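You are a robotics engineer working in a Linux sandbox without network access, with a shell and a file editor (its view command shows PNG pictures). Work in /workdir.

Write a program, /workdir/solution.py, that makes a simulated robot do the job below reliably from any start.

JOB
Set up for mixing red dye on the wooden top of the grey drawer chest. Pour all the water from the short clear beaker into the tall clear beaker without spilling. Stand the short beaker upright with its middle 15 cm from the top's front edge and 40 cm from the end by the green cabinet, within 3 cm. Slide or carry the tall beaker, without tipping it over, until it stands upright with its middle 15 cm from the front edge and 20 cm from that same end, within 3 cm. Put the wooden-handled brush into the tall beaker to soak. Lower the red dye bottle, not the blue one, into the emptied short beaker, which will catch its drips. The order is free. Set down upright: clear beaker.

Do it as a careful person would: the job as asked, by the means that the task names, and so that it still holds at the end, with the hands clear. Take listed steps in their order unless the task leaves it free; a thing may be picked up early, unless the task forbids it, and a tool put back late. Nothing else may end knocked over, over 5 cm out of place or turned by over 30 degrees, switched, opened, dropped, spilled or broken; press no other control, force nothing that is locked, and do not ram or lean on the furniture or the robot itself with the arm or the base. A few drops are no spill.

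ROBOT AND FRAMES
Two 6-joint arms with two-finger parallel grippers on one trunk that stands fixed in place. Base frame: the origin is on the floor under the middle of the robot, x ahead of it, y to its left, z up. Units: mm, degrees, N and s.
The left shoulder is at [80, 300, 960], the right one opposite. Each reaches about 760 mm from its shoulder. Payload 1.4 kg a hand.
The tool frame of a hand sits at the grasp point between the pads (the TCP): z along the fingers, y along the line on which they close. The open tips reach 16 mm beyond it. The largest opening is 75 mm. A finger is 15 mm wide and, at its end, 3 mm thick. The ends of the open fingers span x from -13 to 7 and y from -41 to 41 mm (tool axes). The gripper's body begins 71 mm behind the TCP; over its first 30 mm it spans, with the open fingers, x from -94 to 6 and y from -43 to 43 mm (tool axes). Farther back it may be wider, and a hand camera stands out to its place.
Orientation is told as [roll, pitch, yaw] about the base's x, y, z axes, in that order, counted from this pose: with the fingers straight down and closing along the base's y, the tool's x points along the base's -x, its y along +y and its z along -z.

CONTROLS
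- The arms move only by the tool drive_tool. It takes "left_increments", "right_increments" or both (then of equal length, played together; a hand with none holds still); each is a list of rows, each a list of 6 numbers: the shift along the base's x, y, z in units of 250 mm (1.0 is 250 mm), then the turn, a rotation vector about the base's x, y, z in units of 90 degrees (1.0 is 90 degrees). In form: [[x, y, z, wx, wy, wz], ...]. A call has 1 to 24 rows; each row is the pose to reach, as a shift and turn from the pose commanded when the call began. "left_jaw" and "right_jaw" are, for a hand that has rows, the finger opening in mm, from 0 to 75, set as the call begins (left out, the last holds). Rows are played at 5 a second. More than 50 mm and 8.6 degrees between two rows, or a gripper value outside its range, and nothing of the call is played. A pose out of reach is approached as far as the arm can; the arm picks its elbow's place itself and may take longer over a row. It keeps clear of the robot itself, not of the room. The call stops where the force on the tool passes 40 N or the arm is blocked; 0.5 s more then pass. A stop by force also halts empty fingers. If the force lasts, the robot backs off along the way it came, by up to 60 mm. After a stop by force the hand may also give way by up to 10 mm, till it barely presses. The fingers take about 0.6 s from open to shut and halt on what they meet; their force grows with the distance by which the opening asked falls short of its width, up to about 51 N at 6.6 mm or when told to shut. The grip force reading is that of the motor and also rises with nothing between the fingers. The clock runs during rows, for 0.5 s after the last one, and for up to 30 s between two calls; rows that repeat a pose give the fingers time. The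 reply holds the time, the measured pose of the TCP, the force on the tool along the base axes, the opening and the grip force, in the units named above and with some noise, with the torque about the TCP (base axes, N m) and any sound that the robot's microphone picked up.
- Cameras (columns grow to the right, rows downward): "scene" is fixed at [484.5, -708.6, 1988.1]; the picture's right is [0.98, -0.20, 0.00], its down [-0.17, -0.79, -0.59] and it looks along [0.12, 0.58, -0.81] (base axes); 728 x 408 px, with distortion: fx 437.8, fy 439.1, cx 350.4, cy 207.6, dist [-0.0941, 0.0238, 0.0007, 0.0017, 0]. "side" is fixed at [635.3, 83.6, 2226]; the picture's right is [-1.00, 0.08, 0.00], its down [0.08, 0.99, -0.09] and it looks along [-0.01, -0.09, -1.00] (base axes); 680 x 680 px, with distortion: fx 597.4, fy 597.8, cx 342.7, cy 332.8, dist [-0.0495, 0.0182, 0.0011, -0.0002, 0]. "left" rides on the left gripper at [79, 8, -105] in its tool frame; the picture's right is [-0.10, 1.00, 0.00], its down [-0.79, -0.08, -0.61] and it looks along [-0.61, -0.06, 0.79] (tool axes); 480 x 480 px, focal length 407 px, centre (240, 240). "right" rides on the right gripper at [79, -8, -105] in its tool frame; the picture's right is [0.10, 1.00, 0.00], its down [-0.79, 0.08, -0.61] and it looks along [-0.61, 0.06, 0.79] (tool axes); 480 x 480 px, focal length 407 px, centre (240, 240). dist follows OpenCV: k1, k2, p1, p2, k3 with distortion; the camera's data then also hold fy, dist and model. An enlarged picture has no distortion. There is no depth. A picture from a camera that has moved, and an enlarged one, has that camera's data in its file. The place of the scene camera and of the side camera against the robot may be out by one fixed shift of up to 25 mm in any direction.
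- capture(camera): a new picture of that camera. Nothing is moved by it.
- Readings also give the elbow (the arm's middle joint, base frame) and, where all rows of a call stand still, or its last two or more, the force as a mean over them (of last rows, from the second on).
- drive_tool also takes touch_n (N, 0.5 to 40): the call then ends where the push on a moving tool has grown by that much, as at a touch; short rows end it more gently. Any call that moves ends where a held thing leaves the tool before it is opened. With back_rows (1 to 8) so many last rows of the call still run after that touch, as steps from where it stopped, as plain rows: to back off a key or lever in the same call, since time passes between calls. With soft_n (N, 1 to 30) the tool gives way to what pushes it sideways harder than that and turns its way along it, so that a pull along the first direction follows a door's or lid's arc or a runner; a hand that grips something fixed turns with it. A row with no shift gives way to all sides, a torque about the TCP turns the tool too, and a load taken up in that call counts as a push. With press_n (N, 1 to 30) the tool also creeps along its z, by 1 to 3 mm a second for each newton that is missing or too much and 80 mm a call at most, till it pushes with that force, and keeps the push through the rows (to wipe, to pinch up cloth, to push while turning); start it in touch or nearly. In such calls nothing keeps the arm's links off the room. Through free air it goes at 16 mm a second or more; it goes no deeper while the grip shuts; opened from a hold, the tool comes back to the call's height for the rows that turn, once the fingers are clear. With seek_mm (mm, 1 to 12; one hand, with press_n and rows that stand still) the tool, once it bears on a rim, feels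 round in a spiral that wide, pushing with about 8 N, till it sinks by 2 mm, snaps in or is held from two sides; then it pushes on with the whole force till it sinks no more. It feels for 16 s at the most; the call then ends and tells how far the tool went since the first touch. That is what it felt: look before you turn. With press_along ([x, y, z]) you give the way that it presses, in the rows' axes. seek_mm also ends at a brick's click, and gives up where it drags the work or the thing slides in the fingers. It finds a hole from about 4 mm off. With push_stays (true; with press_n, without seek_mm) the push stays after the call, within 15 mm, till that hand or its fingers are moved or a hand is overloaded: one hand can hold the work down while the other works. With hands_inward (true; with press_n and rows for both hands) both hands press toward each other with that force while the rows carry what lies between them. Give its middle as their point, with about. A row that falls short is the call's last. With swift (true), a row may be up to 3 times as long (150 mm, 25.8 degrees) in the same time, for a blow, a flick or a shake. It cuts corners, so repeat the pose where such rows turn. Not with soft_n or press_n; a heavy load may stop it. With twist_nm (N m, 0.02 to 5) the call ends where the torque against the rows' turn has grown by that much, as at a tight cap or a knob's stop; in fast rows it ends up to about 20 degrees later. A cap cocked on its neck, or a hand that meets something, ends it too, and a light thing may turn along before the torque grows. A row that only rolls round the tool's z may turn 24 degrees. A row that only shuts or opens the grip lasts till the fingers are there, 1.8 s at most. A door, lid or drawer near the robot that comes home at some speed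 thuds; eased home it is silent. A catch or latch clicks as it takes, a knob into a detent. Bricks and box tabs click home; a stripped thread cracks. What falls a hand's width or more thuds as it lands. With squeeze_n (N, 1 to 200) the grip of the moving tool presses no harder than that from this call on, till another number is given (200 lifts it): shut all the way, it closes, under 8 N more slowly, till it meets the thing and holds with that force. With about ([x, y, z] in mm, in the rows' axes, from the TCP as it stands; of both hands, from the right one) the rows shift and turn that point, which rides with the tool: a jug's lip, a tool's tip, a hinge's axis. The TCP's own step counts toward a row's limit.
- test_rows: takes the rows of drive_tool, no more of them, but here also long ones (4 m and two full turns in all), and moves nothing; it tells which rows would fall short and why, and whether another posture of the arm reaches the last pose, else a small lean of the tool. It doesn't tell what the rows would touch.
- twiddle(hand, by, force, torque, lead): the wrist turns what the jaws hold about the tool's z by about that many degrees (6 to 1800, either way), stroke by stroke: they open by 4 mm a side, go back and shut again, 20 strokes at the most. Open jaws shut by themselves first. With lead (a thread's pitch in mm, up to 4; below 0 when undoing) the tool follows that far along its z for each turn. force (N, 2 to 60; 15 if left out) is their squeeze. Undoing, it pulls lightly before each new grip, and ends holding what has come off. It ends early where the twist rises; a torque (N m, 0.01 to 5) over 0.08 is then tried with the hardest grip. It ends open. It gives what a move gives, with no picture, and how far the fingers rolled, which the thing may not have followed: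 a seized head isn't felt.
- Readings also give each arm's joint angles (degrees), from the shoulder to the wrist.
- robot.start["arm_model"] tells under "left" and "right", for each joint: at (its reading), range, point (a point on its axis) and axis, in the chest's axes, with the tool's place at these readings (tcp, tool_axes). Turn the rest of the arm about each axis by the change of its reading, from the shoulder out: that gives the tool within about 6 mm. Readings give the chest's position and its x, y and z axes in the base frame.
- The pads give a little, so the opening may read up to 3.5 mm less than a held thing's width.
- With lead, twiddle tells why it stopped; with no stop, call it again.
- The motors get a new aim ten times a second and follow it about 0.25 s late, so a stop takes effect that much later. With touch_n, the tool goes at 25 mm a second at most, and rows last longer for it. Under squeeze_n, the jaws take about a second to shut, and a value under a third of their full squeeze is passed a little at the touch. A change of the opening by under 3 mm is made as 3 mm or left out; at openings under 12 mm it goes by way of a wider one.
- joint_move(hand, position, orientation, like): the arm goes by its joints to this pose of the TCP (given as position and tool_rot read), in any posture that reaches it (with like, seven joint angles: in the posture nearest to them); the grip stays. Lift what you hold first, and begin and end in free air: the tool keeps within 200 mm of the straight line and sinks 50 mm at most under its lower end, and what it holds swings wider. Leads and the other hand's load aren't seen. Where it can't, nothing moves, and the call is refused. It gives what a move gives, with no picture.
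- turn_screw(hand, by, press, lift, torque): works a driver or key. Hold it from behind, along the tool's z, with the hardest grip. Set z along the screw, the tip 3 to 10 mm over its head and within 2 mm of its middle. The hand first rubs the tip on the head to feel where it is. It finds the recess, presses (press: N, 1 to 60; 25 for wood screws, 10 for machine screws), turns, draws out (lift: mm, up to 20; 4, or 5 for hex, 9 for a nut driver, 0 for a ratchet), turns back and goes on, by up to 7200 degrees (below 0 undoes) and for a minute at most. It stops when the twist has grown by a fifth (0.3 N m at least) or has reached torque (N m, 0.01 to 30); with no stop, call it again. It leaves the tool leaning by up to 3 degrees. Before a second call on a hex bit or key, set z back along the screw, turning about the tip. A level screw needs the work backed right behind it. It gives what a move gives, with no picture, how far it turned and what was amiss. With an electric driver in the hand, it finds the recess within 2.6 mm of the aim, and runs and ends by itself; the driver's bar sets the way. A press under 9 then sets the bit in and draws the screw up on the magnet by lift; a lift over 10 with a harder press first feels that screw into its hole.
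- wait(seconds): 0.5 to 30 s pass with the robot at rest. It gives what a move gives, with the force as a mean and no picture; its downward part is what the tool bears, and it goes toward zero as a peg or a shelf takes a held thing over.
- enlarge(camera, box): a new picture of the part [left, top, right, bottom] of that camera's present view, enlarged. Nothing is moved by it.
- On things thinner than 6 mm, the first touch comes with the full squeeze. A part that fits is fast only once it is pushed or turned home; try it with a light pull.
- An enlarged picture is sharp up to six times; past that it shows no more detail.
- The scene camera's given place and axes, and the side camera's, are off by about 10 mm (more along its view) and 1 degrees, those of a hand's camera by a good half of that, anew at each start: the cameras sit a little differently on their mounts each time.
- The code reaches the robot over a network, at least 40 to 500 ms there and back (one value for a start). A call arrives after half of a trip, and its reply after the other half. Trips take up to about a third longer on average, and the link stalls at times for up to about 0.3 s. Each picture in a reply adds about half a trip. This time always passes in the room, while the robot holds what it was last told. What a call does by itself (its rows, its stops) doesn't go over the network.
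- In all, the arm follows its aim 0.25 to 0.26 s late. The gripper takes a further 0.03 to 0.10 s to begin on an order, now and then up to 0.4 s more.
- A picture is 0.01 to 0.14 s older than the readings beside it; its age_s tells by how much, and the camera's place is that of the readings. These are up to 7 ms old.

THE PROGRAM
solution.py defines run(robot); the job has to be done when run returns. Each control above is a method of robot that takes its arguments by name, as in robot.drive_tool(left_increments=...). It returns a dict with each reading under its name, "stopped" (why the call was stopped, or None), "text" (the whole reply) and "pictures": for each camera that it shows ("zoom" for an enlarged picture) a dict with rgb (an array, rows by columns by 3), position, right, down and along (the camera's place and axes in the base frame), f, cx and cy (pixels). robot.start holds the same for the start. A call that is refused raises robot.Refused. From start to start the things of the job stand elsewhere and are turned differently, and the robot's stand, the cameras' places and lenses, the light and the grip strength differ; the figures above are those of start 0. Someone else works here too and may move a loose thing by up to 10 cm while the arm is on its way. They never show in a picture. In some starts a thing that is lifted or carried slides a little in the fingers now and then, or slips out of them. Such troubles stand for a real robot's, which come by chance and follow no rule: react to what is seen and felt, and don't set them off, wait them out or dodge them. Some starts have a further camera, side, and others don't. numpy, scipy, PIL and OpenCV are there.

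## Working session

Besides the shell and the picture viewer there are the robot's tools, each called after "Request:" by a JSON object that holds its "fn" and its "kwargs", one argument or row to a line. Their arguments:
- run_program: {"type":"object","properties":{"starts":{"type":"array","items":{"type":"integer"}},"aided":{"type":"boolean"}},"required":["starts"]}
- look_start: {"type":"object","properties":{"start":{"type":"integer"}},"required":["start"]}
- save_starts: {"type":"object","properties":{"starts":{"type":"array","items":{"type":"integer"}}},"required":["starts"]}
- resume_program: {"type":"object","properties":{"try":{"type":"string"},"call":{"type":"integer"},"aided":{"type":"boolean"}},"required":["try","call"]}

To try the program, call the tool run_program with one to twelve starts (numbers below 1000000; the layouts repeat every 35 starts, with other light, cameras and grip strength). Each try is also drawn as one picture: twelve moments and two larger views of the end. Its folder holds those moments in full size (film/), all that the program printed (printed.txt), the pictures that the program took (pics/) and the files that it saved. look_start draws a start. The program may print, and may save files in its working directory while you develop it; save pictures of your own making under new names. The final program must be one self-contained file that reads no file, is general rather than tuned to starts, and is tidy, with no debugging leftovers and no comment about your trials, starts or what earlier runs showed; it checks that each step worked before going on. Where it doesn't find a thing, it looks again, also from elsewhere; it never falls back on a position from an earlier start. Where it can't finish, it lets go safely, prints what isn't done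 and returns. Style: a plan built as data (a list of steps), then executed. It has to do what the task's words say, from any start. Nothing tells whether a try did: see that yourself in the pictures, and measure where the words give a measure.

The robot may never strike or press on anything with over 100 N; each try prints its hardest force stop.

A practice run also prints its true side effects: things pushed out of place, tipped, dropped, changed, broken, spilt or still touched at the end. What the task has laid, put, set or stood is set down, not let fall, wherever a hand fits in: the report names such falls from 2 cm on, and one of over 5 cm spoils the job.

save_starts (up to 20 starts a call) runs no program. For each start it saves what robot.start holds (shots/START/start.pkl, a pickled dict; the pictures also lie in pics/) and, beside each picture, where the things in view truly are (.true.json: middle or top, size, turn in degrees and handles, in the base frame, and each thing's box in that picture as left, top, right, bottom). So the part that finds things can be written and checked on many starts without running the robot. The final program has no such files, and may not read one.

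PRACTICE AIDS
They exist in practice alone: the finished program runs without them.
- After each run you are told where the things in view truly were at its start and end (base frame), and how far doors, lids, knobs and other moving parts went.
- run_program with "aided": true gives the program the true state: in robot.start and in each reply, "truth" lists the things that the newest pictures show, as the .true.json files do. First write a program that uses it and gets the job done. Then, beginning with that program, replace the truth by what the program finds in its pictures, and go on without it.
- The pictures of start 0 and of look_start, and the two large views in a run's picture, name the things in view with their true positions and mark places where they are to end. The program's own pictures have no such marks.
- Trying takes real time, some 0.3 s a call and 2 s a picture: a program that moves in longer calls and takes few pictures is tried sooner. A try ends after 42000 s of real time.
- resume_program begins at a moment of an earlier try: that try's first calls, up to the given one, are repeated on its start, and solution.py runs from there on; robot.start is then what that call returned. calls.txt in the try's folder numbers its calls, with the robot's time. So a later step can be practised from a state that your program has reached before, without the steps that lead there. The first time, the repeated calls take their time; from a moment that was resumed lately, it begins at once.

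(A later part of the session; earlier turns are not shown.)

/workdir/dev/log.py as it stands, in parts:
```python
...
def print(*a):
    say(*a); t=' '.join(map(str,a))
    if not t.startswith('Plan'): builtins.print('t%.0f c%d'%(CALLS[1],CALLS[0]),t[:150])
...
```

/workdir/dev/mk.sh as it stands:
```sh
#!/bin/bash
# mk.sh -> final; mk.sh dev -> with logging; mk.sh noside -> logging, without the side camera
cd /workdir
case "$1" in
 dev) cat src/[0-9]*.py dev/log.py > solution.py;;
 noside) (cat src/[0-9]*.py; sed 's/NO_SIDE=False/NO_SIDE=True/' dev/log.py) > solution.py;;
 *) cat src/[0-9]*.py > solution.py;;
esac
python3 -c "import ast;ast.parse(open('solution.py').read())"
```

Request:
{"fn": "run_program", "kwargs": {
  "starts": [728,567,585,632],
  "aided": true
}}

```text
start 728: the program ran to its end; ended at 454 s after 255 calls; force stops 0; side effects: none; picture: runs/039_start728/film.png
truly, at the start (base frame, mm): rinse beaker middle [569.0, 23.0, 970.0], turned 123.0 degrees; measuring beaker middle [571.0, -157.0, 995.0], turned -126.0 degrees; pattern chest top top [645.0, -43.0, 920.0], turned -86.0 degrees; cement brush middle [409.0, -37.0, 928.0], turned 167.0 degrees; dye bottle middle [642.0, 166.0, 985.0], turned 168.0 degrees; counter pattern middle [522.0, -445.0, 921.0], turned -86.0 degrees; dye bottle middle [733.0, 310.0, 985.0], turned 94.0 degrees
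truly, at the end (base frame, mm): rinse beaker middle [473.0, 72.0, 970.0], turned 130.0 degrees; measuring beaker middle [453.0, 276.0, 995.0], turned -71.0 degrees; pattern chest top top [645.0, -43.0, 920.0], turned -86.0 degrees; cement brush middle [458.0, 281.0, 1018.0], turned 60.0 degrees; dye bottle middle [478.0, 71.0, 989.0], turned 138.0 degrees; counter pattern middle [522.0, -445.0, 921.0], turned -86.0 degrees; pattern chest size thirty-five drawer middle [537.0, -50.0, 799.0], slid to 0.0 (shut 0.0, open 437.0)
truly, parts that move: pattern chest size thirty-five drawer slides from 0 (shut) to 437 (open) mm: 0 at the start, 0 to 0 on the way, 0 at the end; pattern chest size thirty-six drawer slides from 0 (shut) to 437 (open) mm: 0 at the start, 0 to 0 on the way, 0 at the end; pattern chest size thirty-seven drawer slides from 0 (shut) to 437 (open) mm: 0 at the start, 0 to 0 on the way, 0 at the end
t454 c255 All is done.
t454 c255 END {'tall ': [197.0, 148.0], 'short': [403.0, 156.0], 'blue ': [183.0, 431.0], 'red b': [403.0, 156.0], 'brush': [197.0, 148.0]} [255, 453.5]

start 567: the program ran to its end; ended at 580 s after 316 calls; force stops 0; side effects: none; picture: runs/039_start567/film.png
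truly, at the start (base frame, mm): rinse beaker middle [649.0, 42.0, 970.0], turned -47.0 degrees; measuring beaker middle [677.0, -147.0, 995.0], turned 179.0 degrees; pattern chest top top [739.0, -86.0, 920.0], turned -84.0 degrees; cement brush middle [466.0, 10.0, 928.0], turned 96.0 degrees; dye bottle middle [693.0, 151.0, 985.0], turned -47.0 degrees; counter pattern middle [632.0, -454.0, 921.0], turned -84.0 degrees; pattern chest size thirty-five drawer middle [632.0, -98.0, 799.0], slid to 0.0 (shut 0.0, open 437.0); pattern chest size thirty-six drawer middle [632.0, -98.0, 692.0], slid to 0.0 (shut 0.0, open 437.0); quarter pattern middle [718.0, -385.0, 780.0], turned -87.0 degrees
truly, at the end (base frame, mm): rinse beaker middle [557.0, 19.0, 970.0], turned -52.0 degrees; measuring beaker middle [529.0, 220.0, 995.0], turned -114.0 degrees; pattern chest top top [739.0, -86.0, 920.0], turned -84.0 degrees; cement brush middle [518.0, 217.0, 1013.0], turned -8.0 degrees; dye bottle middle [560.0, 15.0, 989.0], turned -99.0 degrees; counter pattern middle [632.0, -454.0, 921.0], turned -84.0 degrees
truly, parts that move: pattern chest size thirty-five drawer slides from 0 (shut) to 437 (open) mm: 0 at the start, 0 to 0 on the way, 0 at the end; pattern chest size thirty-six drawer slides from 0 (shut) to 437 (open) mm: 0 at the start, 0 to 0 on the way, 0 at the end; pattern chest size thirty-seven drawer slides from 0 (shut) to 437 (open) mm: 0 at the start, 0 to 0 on the way, 0 at the end
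t342 c185 Setback: stopped in row 7 (left hand): the held thing left the tool; the commanded pose is now the measured one
t379 c201 Setback: the hand's camera does not see the brush where it stood
t580 c316 All is done.
t580 c316 END {'short': [404.0, 152.0], 'tall ': [200.0, 147.0], 'red b': [404.0, 152.0], 'blue ': [141.0, 433.0], 'brush': [200.0, 147.0]} [316, 579.6]

start 585: the program ran to its end; ended at 393 s after 243 calls; force stops 0; side effects: none; picture: runs/039_start585/film.png
truly, at the start (base frame, mm): rinse beaker middle [604.0, -61.0, 970.0], turned -14.0 degrees; measuring beaker middle [622.0, -221.0, 995.0], turned 91.0 degrees; pattern chest top top [642.0, -201.0, 920.0], turned -86.0 degrees; cement brush middle [368.0, 60.0, 928.0], turned -85.0 degrees; dye bottle middle [668.0, 199.0, 985.0], turned -81.0 degrees; counter pattern middle [513.0, -481.0, 921.0], turned -86.0 degrees; dye bottle middle [719.0, 275.0, 985.0], turned 94.0 degrees; pattern chest size thirty-five drawer middle [535.0, -209.0, 799.0], slid to 0.0 (shut 0.0, open 437.0)
truly, at the end (base frame, mm): rinse beaker middle [465.0, -88.0, 970.0], turned -28.0 degrees; measuring beaker middle [450.0, 120.0, 995.0], turned 122.0 degrees; pattern chest top top [642.0, -201.0, 920.0], turned -86.0 degrees; cement brush middle [437.0, 128.0, 1014.0], turned -29.0 degrees; dye bottle middle [467.0, -90.0, 989.0], turned -110.0 degrees; counter pattern middle [513.0, -481.0, 921.0], turned -86.0 degrees; pattern chest size thirty-five drawer middle [535.0, -209.0, 799.0], slid to 0.0 (shut 0.0, open 437.0); pattern chest size thirty-six drawer middle [535.0, -209.0, 692.0], slid to 0.0 (shut 0.0, open 437.0); dye bottle middle [719.0, 275.0, 985.0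], turned 94.0 degrees
truly, parts that move: pattern chest size thirty-five drawer slides from 0 (shut) to 437 (open) mm: 0 at the start, 0 to 0 on the way, 0 at the end; pattern chest size thirty-six drawer slides from 0 (shut) to 437 (open) mm: 0 at the start, 0 to 0 on the way, 0 at the end; pattern chest size thirty-seven drawer slides from 0 (shut) to 437 (open) mm: 0 at the start, 0 to 0 on the way, 0 at the end
t393 c243 All is done.
t393 c243 END {'short': [402.0, 152.0], 'tall ': [194.0, 150.0], 'red b': [402.0, 152.0], 'blue ': [58.0, 431.0], 'brush': [194.0, 150.0]} [243, 392.8]

start 632: the program ran to its end; ended at 578 s after 343 calls; force stops 0; side effects: none; picture: runs/039_start632/film.png
truly, at the start (base frame, mm): rinse beaker middle [563.0, 11.0, 970.0], turned 158.0 degrees; measuring beaker middle [612.0, -177.0, 995.0], turned 2.0 degrees; pattern chest top top [641.0, -49.0, 920.0], turned -88.0 degrees; cement brush middle [369.0, 194.0, 928.0], turned 89.0 degrees; dye bottle middle [585.0, 182.0, 985.0], turned 149.0 degrees; counter pattern middle [507.0, -405.0, 921.0], turned -88.0 degrees; dye bottle middle [736.0, 345.0, 985.0], turned 92.0 degrees
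truly, at the end (base frame, mm): rinse beaker middle [470.0, 68.0, 970.0], turned 173.0 degrees; measuring beaker middle [456.0, 274.0, 995.0], turned 40.0 degrees; pattern chest top top [641.0, -49.0, 920.0], turned -88.0 degrees; cement brush middle [464.0, 269.0, 1018.0], turned 1.0 degrees; dye bottle middle [472.0, 64.0, 989.0], turned 107.0 degrees; counter pattern middle [507.0, -405.0, 921.0], turned -88.0 degrees; pattern chest size thirty-five drawer middle [533.0, -53.0, 799.0], slid to 0.0 (shut 0.0, open 437.0)
truly, parts that move: pattern chest size thirty-five drawer slides from 0 (shut) to 437 (open) mm: 0 at the start, 0 to 0 on the way, 0 at the end; pattern chest size thirty-six drawer slides from 0 (shut) to 437 (open) mm: 0 at the start, 0 to 0 on the way, 0 at the end; pattern chest size thirty-seven drawer slides from 0 (shut) to 437 (open) mm: 0 at the start, 0 to 0 on the way, 0 at the end
t61 c31 Setback: the tall beaker hangs by the fingertips alone
t202 c109 Setback: the tall beaker hangs by the fingertips alone
t578 c343 All is done.
t578 c343 END {'tall ': [199.0, 148.0], 'short': [406.0, 155.0], 'red b': [406.0, 155.0], 'blue ': [139.0, 432.0], 'brush': [199.0, 148.0]} [343, 578.0]
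```

```bash
cd /workdir; dev/mk.sh
```

```text
(no output)
```

```bash
cd /workdir; for s in 728 567 585 632; do echo "## $s"; awk '/== put the brush/{f=1} f' runs/039_start$s/log.txt | grep -E "==|sight|sink|set_jaw|Setback|!!|settle|find_load|hold" | sed 's/out of reach, approached as far as the arm can//' | cut -c1-150 | tail -$([ $s = 567 ] && echo 50 || echo 16); done
```

```text
## 728
  hold: lean 89.5 w 17.1 tcp in thing [ -6.6   0.  164.6] err [0, -1, -1, 0, 0, 0]
    215 find_load brush m 0.80/0.94 [-0.5, 12.7, -2.0, -2.0, 1.7, -1.4]
    216 find_load brush m 0.85/0.64 [0.1, 13.9, 1.7, 3.3, 6.8, -2.5]
  settle right t390 c214 [354, 54, 1067] err [-1, 1, 1, 0, 0, 1] lead [-4, 4, 9, 1, -1, 0] w 17.1
  settle right t393 c216 [400, 143, 1110] err [-1, 1, -1, 0, 0, 0] lead [0, 6, 8, 1, -1, 0] w 17.1
  settle right t398 c218 [468, 169, 1283] err [0, 0, 4, 0, 0, 0] lead [2, 2, 1, 1, 0, 0] w 17.1
  settle right t402 c220 [445, 264, 1271] err [0, 0, 2, 0, 0, 0] lead [-1, 3, 6, 2, -1, 0] w 17.1
  hold: lean 4.2 w 17.1 tcp in thing [ -6.6   0.  164.6] err [0, 0, 2, 0, 0, 0]
    219 find_load brush m 0.40/1.00 [4.3, 15.7, 2.9, 3.2, 0.5, 2.4]
    220 find_load brush m 0.39/0.99 [4.7, 14.0, -0.4, 3.5, 0.5, 1.2]
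    221 find_load brush m 0.30/0.97 [11.2, 2.4, -4.5, -6.2, 0.8, 2.9]
    222 find_load brush m 0.29/1.00 [11.6, 25.3, 1.7, 8.2, -0.2, 4.0]
  settle right t410 c227 [447, 266, 1268] err [0, 0, 0, 0, 0, 0] lead [-2, -1, 14, 2, -1, 0] w 17.1
  sink 171->9 right t440 c248 [442, 262, 1107] err [-5, -5, 38, 4, -3, 0] lead [-2, -1, 14, 2, -1, 0] w 17.1
  set_jaw right t442 c249 [442, 261, 1105] err [-5, -5, 37, 4, -3, 0] lead [-2, -1, 14, 2, -1, 0] w 44.1
  settle right t446 c251 [443, 263, 1149] err [1, 1, 0, 0, 0, 0] lead [-2, 0, 18, 2, -1, 0] w 44.1
## 567
  hold: lean 90.5 w 17.2 tcp in thing [ -6.6   0.  164.6] err [0, -1, -1, 0, 0, 0]
    252 find_load brush m 0.70/0.88 [-10.8, 7.1, 2.4, -1.2, 5.3, 4.1]
    253 find_load brush m 0.70/0.88 [-10.1, 9.6, 4.7, -4.5, 2.5, 5.4]
    254 find_load brush m 0.76/0.70 [-11.0, 9.1, 6.1, 7.9, 1.8, 2.6]
  settle left t434 c224 [436, 18, 1082] err [0, 0, 0, 0, 0, 0] lead [0, 2, 11, -2, -1, 0] w 17.2
  settle left t440 c226 [538, 151, 1281] err [0, 2, 1, 0, 0, 1] lead [3, 2, 5, -1, 0, 1] w 17.0
  settle left t444 c228 [525, 211, 1269] err [0, 1, 0, 0, 0, 0] lead [-3, 3, 11, -1, -2, 1] w 17.0
  hold: lean 0.2 w 17.0 tcp in thing [ -6.6   0.  164.6] err [0, 1, 0, 0, 0, 0]
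    259 find_load brush m 0.57/0.98 [4.7, -13.2, -17.4, -2.5, 2.3, -4.4]
    260 find_load brush m 0.57/0.99 [3.2, -10.2, -21.4, -1.2, 2.7, -4.4]
    261 find_load brush m 0.56/0.31 [-19.7, -17.3, 10.7, -1.5, 16.6, -0.1]
    262 find_load brush m 0.30/1.00 [19.4, -23.4, -3.0, -2.4, -7.6, -5.4]
  settle left t449 c231 [520, 222, 1279] err [0, 1, 0, -1, 0, 0] lead [-3, 3, 11, -1, -2, 1] w 17.0
   !! [252, 479.0] None ['left hand : row 2 (row 2: joint 4 at its end (1 is at the shoulder); short by 4.0 mm and 1.0 degrees)']
  sink 171->-8 left t481 c254 [516, 222, 1100] err [-3, 2, 20, 0, -2, 0] lead [-3, 3, 11, -1, -2, 1] w 17.0
  set_jaw left t483 c255 [517, 223, 1097] err [-3, 2, 18, 0, -1, 0] lead [-3, 3, 11, -1, -2, 1] w 44.0
  settle left t487 c257 [516, 222, 1145] err [-1, -1, 3, 0, 0, 0] lead [-1, 2, 11, -1, -3, 0] w 44.0
== put the red bottle into the short beaker: left pitch 80 cost 20
    286 sight red bottle m 0.80/0.69 [1.8, 0.1, -1.8, 1.1, -0.7, -0.0]
== put the red bottle into the short beaker: left pitch 80 cost 20
  settle left t508 c266 [646, 114, 1045] err [0, 0, 0, 0, 0, 0] lead [2, 2, -4, 0, -2, 1] w 56.0
    287 sight red bottle m 0.57/0.59 [1.6, 6.8, 4.4, 0.7, 1.8, -0.0]
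    288 sight red bottle m 0.57/0.59 [3.1, 7.1, 4.8, 0.9, 1.3, 0.0]
  settle left t513 c270 [679, 126, 1045] err [0, 0, 1, 0, 0, 0] lead [2, 3, 1, 1, -2, 1] w 56.0
  set_jaw left t515 c271 [679, 126, 1045] err [0, 1, 1, 0, 0, 0] lead [0, 0, 0, 0, 0, 0] w 25.0
    289 check_hold red bottle m 0.72/0.53 [0.2, 0.2, 0.1, 0.1, -0.3, 0.1]
  hold: lean 2.4 w 25.0 tcp in thing [-4.000e+00 -1.000e-01  1.212e+02] err [0, 1, 1, 0, 0, 0]
  settle left t524 c278 [679, 126, 1059] err [0, 1, -4, 0, 0, 0] lead [-1, -1, 42, -2, -6, 1] w 25.0
    290 check_hold red bottle m 0.71/0.53 [-0.1, -0.0, -0.9, -0.2, 0.9, 0.2]
  hold: lean 3.1 w 25.0 tcp in thing [-4.80e+00 -1.00e-01  1.22e+02] err [0, 1, -4, 0, 0, 0]
    291 find_load red bottle m 0.63/0.57 [-1.4, -6.3, -1.1, -1.3, -0.2, -0.4]
    292 find_load red bottle m 0.62/0.58 [-0.5, -7.8, 0.4, -1.0, 0.2, 0.9]
    293 find_load red bottle m 0.69/0.23 [-4.2, -6.4, 2.3, -2.0, -1.1, -1.5]
    294 find_load red bottle m 0.71/0.41 [-3.6, -6.3, 14.1, -1.7, -2.5, 0.2]
  settle left t531 c283 [651, 91, 1070] err [0, 0, 4, 0, 0, 0] lead [-3, -3, 36, -2, -5, 0] w 25.0
  settle left t534 c285 [621, 90, 1161] err [0, 0, 3, 0, 0, 0] lead [-5, 1, 43, -3, -5, 0] w 25.0
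  settle left t538 c287 [603, 43, 1176] err [0, 0, 0, 0, 0, 0] lead [-8, 1, 39, -3, -5, 0] w 25.0
  settle left t543 c291 [552, 25, 1167] err [0, 0, 3, 0, 0, 0] lead [1, -4, 24, -2, -4, 0] w 25.0
    297 check_hold red bottle m 0.65/0.53 [0.5, 1.2, 0.6, 0.4, -0.6, -0.4]
    298 check_hold red bottle m 0.67/0.53 [3.3, -1.6, 2.1, -0.6, -1.5, 0.8]
    299 check_hold red bottle m 0.66/0.53 [3.8, -1.9, 2.1, -0.2, -1.0, -0.2]
  hold: lean 1.0 w 25.0 tcp in thing [ -4.3  -0.8 121.4] err [0, 0, 3, 0, 0, 0]
    300 find_load red bottle m 0.69/0.76 [0.9, 0.1, -2.1, 0.4, 2.3, -0.1]
    301 find_load red bottle m 0.68/0.77 [0.7, 0.6, -2.8, -0.0, 2.1, -0.9]
    302 find_load red bottle m 0.69/0.42 [-0.4, -0.5, 0.5, -2.2, 0.9, 2.4]
    303 find_load red bottle m 0.63/0.61 [-0.1, 1.7, 13.0, -2.4, 1.0, 0.5]
  settle left t548 c295 [553, 24, 1162] err [1, 0, -1, 0, 0, 0] lead [1, -4, 24, -2, -4, 0] w 25.0
  sink 114->3 left t570 c310 [552, 23, 1052] err [1, -1, 16, -1, -2, 0] lead [1, -4, 24, -2, -4, 0] w 25.0
  set_jaw left t572 c311 [553, 22, 1056] err [2, -1, 20, -2, -3, 0] lead [1, -4, 24, -2, -4, 0] w 55.9
  settle left t575 c313 [527, 40, 1058] err [1, 1, 2, 0, 0, 0] lead [-4, 2, 5, 0, 0, 0] w 55.9
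## 585
  settle left t337 c207 [356, 131, 964] err [-1, 1, -1, 1, 0, 0] lead [2, 0, 5, -1, -1, 0] w 17.3
  hold: lean 88.3 w 17.3 tcp in thing [ -6.6   0.  169.4] err [-1, 1, -1, 1, 0, 0]
    178 find_load brush m 0.77/0.96 [1.5, -3.4, 5.3, -2.3, 2.3, 1.1]
    179 find_load brush m 0.83/0.95 [1.2, 4.4, 5.4, 3.4, 0.7, 0.3]
  settle left t344 c210 [342, 72, 1093] err [2, 0, 3, 0, 0, 0] lead [2, 0, 5, -1, -1, 0] w 17.3
  settle left t348 c211 [355, 94, 1262] err [2, -2, 2, -1, 0, 0] lead [2, 0, 5, -1, -1, 0] w 17.3
  settle left t352 c213 [445, 121, 1264] err [1, 1, 0, 0, 0, 0] lead [1, 1, 2, 0, 0, 0] w 17.3
  hold: lean 0.2 w 17.3 tcp in thing [ -6.6   0.  169.4] err [1, 1, 0, 0, 0, 0]
    182 find_load brush m 0.48/0.97 [-3.9, 1.0, -9.7, 2.5, 3.3, -5.7]
    183 find_load brush m 0.48/0.98 [-3.6, -0.7, -7.7, 2.5, 3.3, -5.9]
    184 find_load brush m 0.47/0.96 [-4.0, -2.2, -2.7, -0.1, 2.7, -7.0]
    185 find_load brush m 0.46/0.96 [-4.0, -2.5, -2.1, -0.0, 2.7, -5.6]
  settle left t356 c217 [444, 124, 1270] err [0, 0, 1, 0, 0, 0] lead [-1, 1, 7, 0, -1, 0] w 17.3
  sink 171->-3 left t383 c238 [446, 123, 1096] err [2, -1, 18, -1, -3, 0] lead [-1, 1, 7, 0, -1, 0] w 17.1
  set_jaw left t386 c239 [446, 122, 1097] err [2, -2, 18, -1, -3, 0] lead [-1, 1, 7, 0, -1, 0] w 44.1
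  settle left t388 c240 [447, 123, 1134] err [0, 0, -4, 0, 0, 0] lead [0, 0, 0, 0, 0, 0] w 44.1
## 632
  settle left t519 c304 [368, 117, 964] err [0, -1, -1, 0, 0, 0] lead [1, -1, 7, 0, -1, 0] w 17.2
  hold: lean 89.6 w 17.2 tcp in thing [ -7.    0.  167.6] err [0, -1, -1, 0, 0, 0]
    308 find_load brush m 0.79/0.82 [1.1, -3.2, -1.2, -1.4, 1.6, 2.1]
  settle left t524 c307 [333, 98, 1049] err [2, 1, 3, 1, -1, 0] lead [1, -1, 7, 0, -1, 0] w 17.2
  settle left t528 c309 [345, 153, 1108] err [0, 0, 0, 0, 0, 0] lead [0, -1, 3, -1, 0, 0] w 17.0
  settle left t532 c310 [386, 216, 1266] err [1, -1, -3, 0, 0, 0] lead [0, -1, 3, -1, 0, 0] w 17.0
  settle left t535 c312 [449, 272, 1266] err [0, 1, 0, 0, 0, 0] lead [1, -1, 9, -1, -1, 0] w 17.0
  hold: lean 0.4 w 17.0 tcp in thing [ -7.    0.  167.6] err [0, 1, 0, 0, 0, 0]
    311 find_load brush m 0.40/0.97 [2.5, -2.1, -10.3, 3.6, 1.2, 0.2]
    312 find_load brush m 0.18/0.94 [9.4, 5.7, 11.2, -0.1, -11.5, 0.2]
    313 find_load brush m 0.39/0.98 [1.3, -10.5, -4.9, 0.5, 3.4, 4.0]
    314 find_load brush m 0.39/0.97 [0.3, -9.3, -11.3, -0.1, 3.3, 0.4]
  settle left t540 c316 [445, 279, 1272] err [0, 0, -1, 0, 0, 0] lead [-2, 1, 7, -1, -1, -1] w 17.0
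  sink 171->-5 left t568 c337 [444, 280, 1096] err [-1, 1, 15, 0, -3, 0] lead [-2, 1, 7, -1, -1, -1] w 17.0
  set_jaw left t570 c338 [443, 280, 1092] err [-2, 1, 11, 0, -2, 0] lead [-2, 1, 7, -1, -1, -1] w 44.1
  settle left t574 c340 [444, 280, 1139] err [0, 0, 0, 0, 0, 0] lead [-2, 0, 7, -1, -1, 0] w 44.1
```

```bash
cd /workdir; dev/mk.sh; cp -r src src_040; cp solution.py solution_040.py; grep -c "development logging" solution.py; wc -l solution.py
```

```text
0
1714 solution.py
```

Request:
{"fn": "run_program", "kwargs": {
  "starts": [731,732,733,734,735,736,737,738,739,740,741,742]
}}

```text
start 731: the program ran to its end; ended at 434 s after 269 calls; force stops 0; side effects: none; picture: runs/040_start731/film.png
truly, at the start (base frame, mm): rinse beaker middle [610.0, 267.0, 970.0], turned -164.0 degrees; measuring beaker middle [672.0, 49.0, 995.0], turned -10.0 degrees; pattern chest top top [672.0, -20.0, 920.0], turned -84.0 degrees; cement brush middle [366.0, 144.0, 928.0], turned 79.0 degrees; dye bottle middle [586.0, 431.0, 985.0], turned -66.0 degrees; counter pattern middle [548.0, -275.0, 921.0], turned -84.0 degrees; pattern chest size thirty-five drawer middle [565.0, -30.0, 799.0], slid to 0.0 (shut 0.0, open 437.0); pattern chest size thirty-six drawer middle [565.0, -30.0, 692.0], slid to 0.0 (shut 0.0, open 437.0)
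truly, at the end (base frame, mm): rinse beaker middle [494.0, 88.0, 970.0], turned 177.0 degrees; measuring beaker middle [465.0, 290.0, 995.0], turned -5.0 degrees; pattern chest top top [672.0, -20.0, 920.0], turned -84.0 degrees; cement brush middle [479.0, 290.0, 1018.0], turned 4.0 degrees; dye bottle middle [497.0, 87.0, 989.0], turned -104.0 degrees; counter pattern middle [548.0, -275.0, 921.0], turned -84.0 degrees
truly, parts that move: pattern chest size thirty-five drawer slides from 0 (shut) to 437 (open) mm: 0 at the start, 0 to 0 on the way, 0 at the end; pattern chest size thirty-six drawer slides from 0 (shut) to 437 (open) mm: 0 at the start, 0 to 0 on the way, 0 at the end; pattern chest size thirty-seven drawer slides from 0 (shut) to 437 (open) mm: 0 at the start, 0 to 0 on the way, 0 at the end
Plan: stand the tall beaker at its place; pour the water and stand the short beaker at its place; put the red bottle into the short beaker; put the brush into the tall beaker
Setback: the tall beaker is no longer where it stood
Plan: pour the water and stand the short beaker at its place; stand the tall beaker at its place; put the red bottle into the short beaker; put the brush into the tall beaker
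All is done.

start 732: the program ran to its end; ended at 406 s after 234 calls; force stops 0; side effects: none; picture: runs/040_start732/film.png
truly, at the start (base frame, mm): rinse beaker middle [637.0, 229.0, 970.0], turned 165.0 degrees; measuring beaker middle [624.0, 23.0, 995.0], turned -58.0 degrees; pattern chest top top [716.0, 69.0, 920.0], turned -89.0 degrees; cement brush middle [457.0, 88.0, 928.0], turned 87.0 degrees; dye bottle middle [728.0, 418.0, 985.0], turned -28.0 degrees; counter pattern middle [576.0, -274.0, 921.0], turned -89.0 degrees; vamp pattern middle [651.0, 255.0, 780.0], turned -96.0 degrees; pattern chest size thirty-five drawer middle [608.0, 67.0, 799.0], slid to 0.0 (shut 0.0, open 437.0); pattern chest size thirty-six drawer middle [608.0, 67.0, 692.0], slid to 0.0 (shut 0.0, open 437.0)
truly, at the end (base frame, mm): rinse beaker middle [547.0, 193.0, 970.0], turned 169.0 degrees; measuring beaker middle [540.0, 406.0, 995.0], turned -7.0 degrees; pattern chest top top [716.0, 69.0, 920.0], turned -89.0 degrees; cement brush middle [545.0, 404.0, 1018.0], turned 16.0 degrees; dye bottle middle [551.0, 192.0, 989.0], turned -79.0 degrees; counter pattern middle [576.0, -274.0, 921.0], turned -89.0 degrees
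truly, parts that move: pattern chest size thirty-five drawer slides from 0 (shut) to 437 (open) mm: 0 at the start, 0 to 0 on the way, 0 at the end; pattern chest size thirty-six drawer slides from 0 (shut) to 437 (open) mm: 0 at the start, 0 to 0 on the way, 0 at the end; pattern chest size thirty-seven drawer slides from 0 (shut) to 437 (open) mm: 0 at the start, 0 to 0 on the way, 0 at the end
Plan: stand the tall beaker at its place; pour the water and stand the short beaker at its place; put the red bottle into the short beaker; put the brush into the tall beaker
All is done.

start 733: the program ran to its end; ended at 430 s after 267 calls; force stops 0; side effects: none; picture: runs/040_start733/film.png
truly, at the start (base frame, mm): rinse beaker middle [603.0, 127.0, 970.0], turned 72.0 degrees; measuring beaker middle [554.0, -159.0, 995.0], turned -93.0 degrees; pattern chest top top [682.0, -45.0, 920.0], turned -93.0 degrees; cement brush middle [417.0, 201.0, 928.0], turned 66.0 degrees; dye bottle middle [671.0, 274.0, 985.0], turned 155.0 degrees; counter pattern middle [513.0, -392.0, 921.0], turned -93.0 degrees
truly, at the end (base frame, mm): rinse beaker middle [522.0, 97.0, 970.0], turned 75.0 degrees; measuring beaker middle [528.0, 295.0, 995.0], turned -54.0 degrees; pattern chest top top [682.0, -45.0, 920.0], turned -93.0 degrees; cement brush middle [537.0, 296.0, 1018.0], turned 180.0 degrees; dye bottle middle [524.0, 93.0, 989.0], turned 135.0 degrees; counter pattern middle [513.0, -392.0, 921.0], turned -93.0 degrees
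truly, parts that move: pattern chest size thirty-five drawer slides from 0 (shut) to 437 (open) mm: 0 at the start, 0 to 0 on the way, 0 at the end; pattern chest size thirty-six drawer slides from 0 (shut) to 437 (open) mm: 0 at the start, 0 to 0 on the way, 0 at the end; pattern chest size thirty-seven drawer slides from 0 (shut) to 437 (open) mm: 0 at the start, 0 to 0 on the way, 0 at the end
Plan: set the tall beaker aside; pour the water and stand the short beaker at its place; put the red bottle into the short beaker; stand the tall beaker at its place; put the brush into the tall beaker
All is done.

start 734: the program ran to its end; ended at 523 s after 259 calls; force stops 0; side effects: none; picture: runs/040_start734/film.png
truly, at the start (base frame, mm): rinse beaker middle [610.0, 150.0, 970.0], turned 52.0 degrees; measuring beaker middle [622.0, -50.0, 995.0], turned 169.0 degrees; pattern chest top top [697.0, -25.0, 920.0], turned -83.0 degrees; cement brush middle [411.0, 172.0, 928.0], turned 97.0 degrees; dye bottle middle [643.0, 398.0, 985.0], turned -38.0 degrees; counter pattern middle [580.0, -291.0, 921.0], turned -83.0 degrees; pattern chest size thirty-five drawer middle [590.0, -37.0, 799.0], slid to 0.0 (shut 0.0, open 437.0); pattern chest size thirty-six drawer middle [590.0, -37.0, 692.0], slid to 0.0 (shut 0.0, open 437.0)
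truly, at the end (base frame, mm): rinse beaker middle [510.0, 84.0, 970.0], turned 44.0 degrees; measuring beaker middle [487.0, 284.0, 995.0], turned -150.0 degrees; pattern chest top top [697.0, -25.0, 920.0], turned -83.0 degrees; cement brush middle [494.0, 283.0, 1018.0], turned 4.0 degrees; dye bottle middle [512.0, 80.0, 989.0], turned -69.0 degrees; counter pattern middle [580.0, -291.0, 921.0], turned -83.0 degrees
truly, parts that move: pattern chest size thirty-five drawer slides from 0 (shut) to 437 (open) mm: 0 at the start, 0 to 0 on the way, 0 at the end; pattern chest size thirty-six drawer slides from 0 (shut) to 437 (open) mm: 0 at the start, 0 to 0 on the way, 0 at the end; pattern chest size thirty-seven drawer slides from 0 (shut) to 437 (open) mm: 0 at the start, 0 to 0 on the way, 0 at the end
Plan: set the tall beaker aside; stand the tall beaker at its place; pour the water and stand the short beaker at its place; put the red bottle into the short beaker; put the brush into the tall beaker
All is done.

start 735: the program ran to its end; ended at 456 s after 284 calls; force stops 0; side effects: none; picture: runs/040_start735/film.png
truly, at the start (base frame, mm): rinse beaker middle [573.0, 219.0, 970.0], turned -4.0 degrees; measuring beaker middle [621.0, -32.0, 995.0], turned -148.0 degrees; pattern chest top top [639.0, -23.0, 920.0], turned -85.0 degrees; cement brush middle [325.0, 149.0, 928.0], turned 98.0 degrees; dye bottle middle [637.0, 420.0, 985.0], turned 20.0 degrees; counter pattern middle [513.0, -289.0, 921.0], turned -85.0 degrees; dye bottle middle [706.0, 471.0, 985.0], turned 95.0 degrees
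truly, at the end (base frame, mm): rinse beaker middle [459.0, 93.0, 970.0], turned -24.0 degrees; measuring beaker middle [440.0, 292.0, 995.0], turned -94.0 degrees; pattern chest top top [639.0, -23.0, 920.0], turned -85.0 degrees; cement brush middle [423.0, 292.0, 1015.0], turned -1.0 degrees; dye bottle middle [461.0, 93.0, 989.0], turned -16.0 degrees; counter pattern middle [513.0, -289.0, 921.0], turned -85.0 degrees; pattern chest size thirty-five drawer middle [531.0, -32.0, 799.0], slid to 0.0 (shut 0.0, open 437.0)
truly, parts that move: pattern chest size thirty-five drawer slides from 0 (shut) to 437 (open) mm: 0 at the start, 0 to 0 on the way, 0 at the end; pattern chest size thirty-six drawer slides from 0 (shut) to 437 (open) mm: 0 at the start, 0 to 0 on the way, 0 at the end
Plan: set the tall beaker aside; stand the tall beaker at its place; pour the water and stand the short beaker at its place; put the red bottle into the short beaker; put the brush into the tall beaker
Setback: stopped in row 1 (left hand): the held thing left the tool; the commanded pose is now the measured one
Plan: pour the water and stand the short beaker at its place; put the red bottle into the short beaker; put the brush into the tall beaker
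All is done.

start 736: the program ran to its end; ended at 550 s after 266 calls; force stops 0; side effects: none; picture: runs/040_start736/film.png
truly, at the start (base frame, mm): rinse beaker middle [667.0, 166.0, 970.0], turned -85.0 degrees; measuring beaker middle [695.0, -76.0, 995.0], turned 89.0 degrees; pattern chest top top [726.0, -6.0, 920.0], turned -86.0 degrees; cement brush middle [450.0, 185.0, 928.0], turned 85.0 degrees; dye bottle middle [657.0, 470.0, 985.0], turned -13.0 degrees; counter pattern middle [595.0, -267.0, 921.0], turned -86.0 degrees; quarter pattern middle [691.0, -304.0, 780.0], turned -89.0 degrees; pattern chest size thirty-five drawer middle [619.0, -13.0, 799.0], slid to 0.0 (shut 0.0, open 437.0)
truly, at the end (base frame, mm): rinse beaker middle [553.0, 108.0, 970.0], turned -69.0 degrees; measuring beaker middle [532.0, 308.0, 995.0], turned 157.0 degrees; pattern chest top top [726.0, -6.0, 920.0], turned -86.0 degrees; cement brush middle [530.0, 304.0, 1018.0], turned 6.0 degrees; dye bottle middle [553.0, 104.0, 989.0], turned -57.0 degrees; counter pattern middle [595.0, -267.0, 921.0], turned -86.0 degrees
truly, parts that move: pattern chest size thirty-five drawer slides from 0 (shut) to 437 (open) mm: 0 at the start, 0 to 0 on the way, 0 at the end; pattern chest size thirty-six drawer slides from 0 (shut) to 437 (open) mm: 0 at the start, 0 to 0 on the way, 0 at the end; pattern chest size thirty-seven drawer slides from 0 (shut) to 437 (open) mm: 0 at the start, 0 to 0 on the way, 0 at the end; findings cabinet laces drawer slides from 0 (shut) to 250 (open) mm: 0 at the start, 0 to 0 on the way, 0 at the end
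Plan: set the tall beaker aside; stand the tall beaker at its place; pour the water and stand the short beaker at its place; put the red bottle into the short beaker; put the brush into the tall beaker
All is done.

start 737: the program ran to its end; ended at 468 s after 251 calls; force stops 0; side effects: none; picture: runs/040_start737/film.png
truly, at the start (base frame, mm): rinse beaker middle [563.0, 11.0, 970.0], turned 158.0 degrees; measuring beaker middle [612.0, -177.0, 995.0], turned 2.0 degrees; pattern chest top top [641.0, -49.0, 920.0], turned -88.0 degrees; cement brush middle [369.0, 194.0, 928.0], turned 89.0 degrees; dye bottle middle [585.0, 182.0, 985.0], turned 149.0 degrees; counter pattern middle [507.0, -405.0, 921.0], turned -88.0 degrees; dye bottle middle [736.0, 345.0, 985.0], turned 92.0 degrees
truly, at the end (base frame, mm): rinse beaker middle [465.0, 72.0, 970.0], turned 166.0 degrees; measuring beaker middle [463.0, 273.0, 995.0], turned 67.0 degrees; pattern chest top top [641.0, -49.0, 920.0], turned -88.0 degrees; cement brush middle [468.0, 281.0, 1018.0], turned -106.0 degrees; dye bottle middle [468.0, 68.0, 989.0], turned 108.0 degrees; counter pattern middle [507.0, -405.0, 921.0], turned -88.0 degrees; pattern chest size thirty-five drawer middle [533.0, -53.0, 799.0], slid to 0.0 (shut 0.0, open 437.0)
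truly, parts that move: pattern chest size thirty-five drawer slides from 0 (shut) to 437 (open) mm: 0 at the start, 0 to 0 on the way, 0 at the end; pattern chest size thirty-six drawer slides from 0 (shut) to 437 (open) mm: 0 at the start, 0 to 0 on the way, 0 at the end; pattern chest size thirty-seven drawer slides from 0 (shut) to 437 (open) mm: 0 at the start, 0 to 0 on the way, 0 at the end
Plan: set the tall beaker aside; stand the tall beaker at its place; pour the water and stand the short beaker at its place; put the red bottle into the short beaker; put the brush into the tall beaker
All is done.

start 738: the program ran to its end; ended at 445 s after 271 calls; force stops 0; side effects: none; picture: runs/040_start738/film.png
truly, at the start (base frame, mm): rinse beaker middle [625.0, -251.0, 970.0], turned 170.0 degrees; measuring beaker middle [647.0, -465.0, 995.0], turned 174.0 degrees; pattern chest top top [647.0, -222.0, 920.0], turned -85.0 degrees; cement brush middle [389.0, -278.0, 928.0], turned -119.0 degrees; dye bottle middle [660.0, 67.0, 985.0], turned 37.0 degrees; counter pattern middle [533.0, -643.0, 921.0], turned -85.0 degrees; pattern chest size thirty-five drawer middle [539.0, -231.0, 799.0], slid to 0.0 (shut 0.0, open 437.0)
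truly, at the end (base frame, mm): rinse beaker middle [469.0, -105.0, 970.0], turned 169.0 degrees; measuring beaker middle [449.0, 97.0, 995.0], turned -108.0 degrees; pattern chest top top [647.0, -222.0, 920.0], turned -85.0 degrees; cement brush middle [436.0, 79.0, 1017.0], turned 53.0 degrees; dye bottle middle [470.0, -109.0, 989.0], turned 37.0 degrees; pattern chest size thirty-five drawer middle [539.0, -231.0, 799.0], slid to 0.0 (shut 0.0, open 437.0); pattern chest size thirty-six drawer middle [539.0, -231.0, 692.0], slid to 0.0 (shut 0.0, open 437.0); counter pattern middle [533.0, -643.0, 921.0], turned -85.0 degrees
truly, parts that move: pattern chest size thirty-five drawer slides from 0 (shut) to 437 (open) mm: 0 at the start, 0 to 0 on the way, 0 at the end; pattern chest size thirty-six drawer slides from 0 (shut) to 437 (open) mm: 0 at the start, 0 to 0 on the way, 0 at the end; pattern chest size thirty-seven drawer slides from 0 (shut) to 437 (open) mm: 0 at the start, 0 to 0 on the way, 0 at the end
Plan: set the brush aside; stand the tall beaker at its place; pour the water and stand the short beaker at its place; put the red bottle into the short beaker; put the brush into the tall beaker
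All is done.

start 739: the program ran to its end; ended at 617 s after 292 calls; force stops 0; side effects: none; picture: runs/040_start739/film.png
truly, at the start (base frame, mm): rinse beaker middle [627.0, 177.0, 970.0], turned -131.0 degrees; measuring beaker middle [626.0, 20.0, 995.0], turned -165.0 degrees; pattern chest top top [697.0, 109.0, 920.0], turned -85.0 degrees; cement brush middle [418.0, 157.0, 928.0], turned 103.0 degrees; dye bottle middle [638.0, 281.0, 985.0], turned -6.0 degrees; counter pattern middle [580.0, -235.0, 921.0], turned -85.0 degrees; pattern chest size thirty-five drawer middle [589.0, 99.0, 799.0], slid to 0.0 (shut 0.0, open 437.0); pattern chest size thirty-six drawer middle [589.0, 99.0, 692.0], slid to 0.0 (shut 0.0, open 437.0); pattern chest size thirty-seven drawer middle [589.0, 99.0, 585.0], slid to 0.0 (shut 0.0, open 437.0)
truly, at the end (base frame, mm): rinse beaker middle [515.0, 222.0, 970.0], turned -133.0 degrees; measuring beaker middle [500.0, 426.0, 995.0], turned -144.0 degrees; pattern chest top top [697.0, 109.0, 920.0], turned -85.0 degrees; cement brush middle [491.0, 424.0, 1012.0], turned 10.0 degrees; dye bottle middle [520.0, 220.0, 989.0], turned -3.0 degrees; counter pattern middle [580.0, -235.0, 921.0], turned -85.0 degrees; pattern chest size thirty-five drawer middle [589.0, 99.0, 799.0], slid to 0.0 (shut 0.0, open 437.0)
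truly, parts that move: pattern chest size thirty-five drawer slides from 0 (shut) to 437 (open) mm: 0 at the start, 0 to 0 on the way, 0 at the end; pattern chest size thirty-six drawer slides from 0 (shut) to 437 (open) mm: 0 at the start, 0 to 0 on the way, 0 at the end; pattern chest size thirty-seven drawer slides from 0 (shut) to 437 (open) mm: 0 at the start, 0 to 0 on the way, 0 at the end
Plan: stand the tall beaker at its place; pour the water and stand the short beaker at its place; put the red bottle into the short beaker; put the brush into the tall beaker
Setback: the short beaker has slid too far in the fingers to be raised
Plan: pour the water and stand the short beaker at its place; put the red bottle into the short beaker; put the brush into the tall beaker
Setback: stopped in row 5 (left hand): the held thing left the tool; the commanded pose is now the measured one
Plan: put the brush into the tall beaker; put the red bottle into the short beaker
All is done.

start 740: the program ran to its end; ended at 613 s after 306 calls; force stops 0; side effects: none; picture: runs/040_start740/film.png
truly, at the start (base frame, mm): rinse beaker middle [604.0, -28.0, 970.0], turned -155.0 degrees; measuring beaker middle [601.0, -157.0, 995.0], turned 99.0 degrees; pattern chest top top [712.0, -152.0, 920.0], turned -84.0 degrees; cement brush middle [440.0, 53.0, 928.0], turned -163.0 degrees; dye bottle middle [753.0, 241.0, 985.0], turned -147.0 degrees; counter pattern middle [591.0, -429.0, 921.0], turned -84.0 degrees; pattern chest size thirty-five drawer middle [605.0, -162.0, 799.0], slid to 0.0 (shut 0.0, open 437.0); pattern chest size thirty-six drawer middle [605.0, -162.0, 692.0], slid to 0.0 (shut 0.0, open 437.0); quarter pattern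 middle [687.0, -451.0, 780.0], turned -87.0 degrees; pattern chest size thirty-seven drawer middle [605.0, -162.0, 585.0], slid to 0.0 (shut 0.0, open 437.0)
truly, at the end (base frame, mm): rinse beaker middle [534.0, -42.0, 970.0], turned -143.0 degrees; measuring beaker middle [508.0, 160.0, 995.0], turned 144.0 degrees; pattern chest top top [712.0, -152.0, 920.0], turned -84.0 degrees; cement brush middle [495.0, 142.0, 1017.0], turned 51.0 degrees; dye bottle middle [536.0, -45.0, 989.0], turned -178.0 degrees; counter pattern middle [591.0, -429.0, 921.0], turned -84.0 degrees; pattern chest size thirty-five drawer middle [605.0, -162.0, 799.0], slid to 0.0 (shut 0.0, open 437.0)
truly, parts that move: pattern chest size thirty-five drawer slides from 0 (shut) to 437 (open) mm: 0 at the start, 0 to 0 on the way, 0 at the end; pattern chest size thirty-six drawer slides from 0 (shut) to 437 (open) mm: 0 at the start, 0 to 0 on the way, 0 at the end; pattern chest size thirty-seven drawer slides from 0 (shut) to 437 (open) mm: 0 at the start, 0 to 0 on the way, 0 at the end
Plan: set the brush aside; set the tall beaker aside; stand the tall beaker at its place; pour the water and stand the short beaker at its place; put the red bottle into the short beaker; put the brush into the tall beaker
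All is done.

start 741: the program ran to its end; ended at 379 s after 225 calls; force stops 0; side effects: none; picture: runs/040_start741/film.png
truly, at the start (base frame, mm): rinse beaker middle [535.0, 185.0, 970.0], turned 148.0 degrees; measuring beaker middle [569.0, -43.0, 995.0], turned 12.0 degrees; pattern chest top top [706.0, -20.0, 920.0], turned -85.0 degrees; cement brush middle [415.0, 149.0, 928.0], turned 88.0 degrees; dye bottle middle [645.0, 347.0, 985.0], turned -179.0 degrees; counter pattern middle [536.0, -336.0, 921.0], turned -85.0 degrees; pattern chest size thirty-five drawer middle [598.0, -30.0, 799.0], slid to 0.0 (shut 0.0, open 437.0); pattern chest size thirty-six drawer middle [598.0, -30.0, 692.0], slid to 0.0 (shut 0.0, open 437.0)
truly, at the end (base frame, mm): rinse beaker middle [527.0, 96.0, 970.0], turned 123.0 degrees; measuring beaker middle [507.0, 292.0, 995.0], turned 51.0 degrees; pattern chest top top [706.0, -20.0, 920.0], turned -85.0 degrees; cement brush middle [490.0, 291.0, 1015.0], turned 2.0 degrees; dye bottle middle [528.0, 91.0, 989.0], turned -158.0 degrees; counter pattern middle [536.0, -336.0, 921.0], turned -85.0 degrees
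truly, parts that move: pattern chest size thirty-five drawer slides from 0 (shut) to 437 (open) mm: 0 at the start, 0 to 0 on the way, 0 at the end; pattern chest size thirty-six drawer slides from 0 (shut) to 437 (open) mm: 0 at the start, 0 to 0 on the way, 0 at the end; pattern chest size thirty-seven drawer slides from 0 (shut) to 437 (open) mm: 0 at the start, 0 to 0 on the way, 0 at the end
Plan: stand the tall beaker at its place; pour the water and stand the short beaker at its place; put the red bottle into the short beaker; put the brush into the tall beaker
All is done.

start 742: the program ran to its end; ended at 729 s after 382 calls; force stops 1, the hardest at 40 N; side effects: none; picture: runs/040_start742/film.png
truly, at the start (base frame, mm): rinse beaker middle [649.0, 42.0, 970.0], turned -47.0 degrees; measuring beaker middle [677.0, -147.0, 995.0], turned 179.0 degrees; pattern chest top top [739.0, -86.0, 920.0], turned -84.0 degrees; cement brush middle [466.0, 10.0, 928.0], turned 96.0 degrees; dye bottle middle [693.0, 151.0, 985.0], turned -47.0 degrees; counter pattern middle [632.0, -454.0, 921.0], turned -84.0 degrees; pattern chest size thirty-five drawer middle [632.0, -98.0, 799.0], slid to 0.0 (shut 0.0, open 437.0); pattern chest size thirty-six drawer middle [632.0, -98.0, 692.0], slid to 0.0 (shut 0.0, open 437.0)
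truly, at the end (base frame, mm): rinse beaker middle [561.0, 18.0, 970.0], turned -56.0 degrees; measuring beaker middle [530.0, 218.0, 995.0], turned -122.0 degrees; pattern chest top top [739.0, -86.0, 920.0], turned -84.0 degrees; cement brush middle [539.0, 216.0, 1018.0], turned 168.0 degrees; dye bottle middle [562.0, 14.0, 989.0], turned -87.0 degrees; counter pattern middle [632.0, -454.0, 921.0], turned -84.0 degrees
truly, parts that move: pattern chest size thirty-five drawer slides from 0 (shut) to 437 (open) mm: 0 at the start, 0 to 0 on the way, 0 at the end; pattern chest size thirty-six drawer slides from 0 (shut) to 437 (open) mm: 0 at the start, 0 to 0 on the way, 0 at the end; pattern chest size thirty-seven drawer slides from 0 (shut) to 437 (open) mm: 0 at the start, 0 to 0 on the way, 0 at the end
Plan: set the tall beaker aside; stand the tall beaker at its place; pour the water and stand the short beaker at its place; put the red bottle into the short beaker; put the brush into the tall beaker
Setback: stopped in row 4 (left hand): the force on the tool passed its limit at 40 N (the readings are from after the stop); the commanded pose is now the measured one
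Plan: put the brush into the tall beaker
Setback: no way to put the brush into the tall beaker
Plan: put the brush into the tall beaker
Setback: the brush met the rim of the tall beaker
Plan: put the brush into the tall beaker
Setback: no way to put the brush into the tall beaker
Plan: put the brush into the tall beaker
All is done.
```

```bash
cd /workdir; cat > dev/measure.py <<'E'
import numpy as np,sys
def measure(rows):
    for s,(top,yaw,short,tall) in rows.items():
        a=np.radians(yaw); R=np.array([[np.cos(a),-np.sin(a)],[np.sin(a),np.cos(a)]])
        f=lambda p:R.T@(np.array(p)-top)+(530,320)
        print(s,'short',f(short).round(),'off %.0f'%np.linalg.norm(f(short)-(400,150)),'tall',f(tall).round(),'off %.0f'%np.linalg.norm(f(tall)-(200,150)))
if __name__=='__main__':
  measure({731:((672,-20),-84,(494,88),(465,290)),732:((716,69),-89,(547,193),(540,406)),733:((682,-45),-93,(522,97),(528,295)),734:((697,-25),-83,(510,84),(487,284)),735:((639,-23),-85,(459,93),(440,292)),736:((726,-6),-86,(553,108),(532,308)),737:((641,-49),-88,(465,72),(463,273)),738:((647,-222),-85,(469,-105),(449,97)),739:((697,109),-85,(515,222),(500,426)),740:((712,-152),-84,(534,-42),(508,160)),741:((706,-20),-85,(527,96),(507,292)),742:((739,-86),-84,(561,18),(530,218))})
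E
python3 dev/measure.py; awk '$2>330' runs/040_start742/calls.txt | sed 's/ s drive_tool/d/; s/ s enlarge/E/; s/ s capture/C/' | paste -sd' ' | fold -w 200; ls runs/040_start742/pics/*.png | awk -F/ '{print $4}' | sed 's/.png//' | tail -90 | tr '\n' ' '
```

```text
731 short [404. 154.] off 6 tall [200. 147.] off 3
732 short [403. 153.] off 4 tall [190. 150.] off 10
733 short [397. 153.] off 4 tall [199. 148.] off 2
734 short [399. 148.] off 3 tall [198. 149.] off 2
735 short [399. 151.] off 1 tall [199. 149.] off 1
736 short [404. 155.] off 7 tall [203. 148.] off 4
737 short [403. 148.] off 3 tall [202. 153.] off 4
738 short [398. 153.] off 4 tall [195. 151.] off 5
739 short [402. 149.] off 2 tall [197. 151.] off 3
740 short [402. 154.] off 5 tall [198. 150.] off 2
741 short [399. 152.] off 2 tall [202. 149.] off 2
742 short [408. 154.] off 9 tall [206. 144.] off 8
169 330.6d 170 331.8d 171 333.0d 172 334.1d 173 335.2d 174 335.5C 175 338.6d 176 339.8d 177 340.9d 178 342.1d 179 343.3d 180 345.4d 181 345.6C 182 348.7d 183 349.9d 184 350.2C 185 351.6E 186 352.0E 18
7 357.9d 188 359.0d 189 360.2d 190 362.8d 191 365.1d 192 366.3d 193 368.7d 194 369.9d 195 371.0d 196 371.3C 197 372.1E 198 372.5E 199 375.9d 200 377.1d 201 378.2d 202 379.4d 203 381.0d 204 382.6d 205 
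384.1d 206 385.7d 207 387.2d 208 388.8d 209 390.4d 210 391.7d 211 393.1d 212 394.4d 213 395.8d 214 397.1d 215 398.5d 216 399.9d 217 401.2d 218 402.6d 219 404.0d 220 406.2d 221 408.5d 222 409.7d 223 41
4.9d 224 415.2E 225 415.6E 226 424.7d 227 425.0E 228 425.4E 229 426.8C 230 430.6d 231 431.8d 232 432.1C 233 434.4d 234 435.9d 235 437.7d 236 439.2d 237 440.2d 238 441.1d 239 442.1d 240 444.2d 241 445.
4d 242 445.6E 243 446.0E 244 454.2d 245 454.5E 246 454.9E 247 467.6d 248 467.9E 249 468.3E 250 469.8C 251 472.4d 252 473.5d 253 473.8E 254 474.2E 255 482.4d 256 482.6E 257 483.1E 258 496.3d 259 496.6E
 260 497.0E 261 498.5C 262 502.3d 263 503.5d 264 503.8C 265 505.7d 266 506.9d 267 507.8d 268 510.0d 269 511.4d 270 512.7d 271 514.7d 272 517.4d 273 517.7E 274 518.1E 275 523.6d 276 524.7d 277 527.7d 2
78 531.4d 279 534.0d 280 535.2d 281 535.5E 282 535.9E 283 539.2d 284 540.7d 285 542.3d 286 543.9d 287 545.4d 288 548.2d 289 548.4E 290 548.9E 291 556.0d 292 559.6d 293 560.8d 294 563.1d 295 564.3d 296
 567.3d 297 568.4d 298 569.6d 299 570.8d 300 571.0E 301 571.4E 302 574.4d 303 575.5d 304 576.6d 305 578.0d 306 579.4d 307 580.7d 308 582.1d 309 583.5d 310 585.4d 311 588.0d 312 590.3d 313 591.5d 314 5
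91.8E 315 592.2E 316 599.8d 317 600.0E 318 600.4E 319 613.0d 320 613.2E 321 613.6E 322 615.2C 323 617.7d 324 618.0E 325 618.4E 326 626.4d 327 626.7E 328 627.1E 329 640.4d 330 640.6E 331 641.1E 332 642
.6C 333 646.4d 334 647.5d 335 647.8C 336 651.5d 337 652.9d 338 654.3d 339 656.2d 340 659.0d 341 660.2d 342 661.3d 343 661.6E 344 662.0E 345 667.9d 346 670.7d 347 674.2d 348 676.6d 349 677.7d 350 678.0
E 351 678.4E 352 682.5d 353 683.7d 354 684.9d 355 686.0d 356 687.2d 357 688.8d 358 690.3d 359 691.9d 360 693.5d 361 695.0d 362 696.6d 363 698.1d 364 699.7d 365 701.3d 366 702.8d 367 704.4d 368 706.0d 
369 707.3d 370 708.7d 371 710.0d 372 711.4d 373 712.8d 374 714.1d 375 715.5d 376 716.9d 377 718.8d 378 721.6d 379 722.7d 380 727.9d 381 728.2E 382 728.6E
091_zoom 092_zoom 096_left 097_zoom 098_zoom 110_zoom 111_zoom 114_zoom 115_zoom 116_left 123_left 132_left 136_left 137_zoom 138_zoom 143_left 144_zoom 145_zoom 150_left 151_zoom 152_zoom 158_left 163_left 167_left 175_left 176_zoom 177_zoom 190_zoom 191_zoom 194_zoom 195_zoom 196_left 203_left 211_left 214_left 215_zoom 216_zoom 227_left 228_zoom 229_zoom 257_zoom 258_zoom 261_zoom 262_zoom 263_left 266_left 276_zoom 277_zoom 280_zoom 281_zoom 283_zoom 284_zoom 285_right 288_zoom 289_zoom 292_zoom 293_zoom 295_zoom 296_zoom 297_left 300_left 310_zoom 311_zoom 319_zoom 320_zoom 327_zoom 328_zoom 339_zoom 340_zoom 353_zoom 354_zoom 357_zoom 358_zoom 360_zoom 361_zoom 362_right 364_zoom 365_zoom 367_zoom 368_zoom 371_zoom 372_zoom 373_left 376_left 384_zoom 385_zoom 392_zoom 393_zoom 424_zoom 425_zoom 
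```

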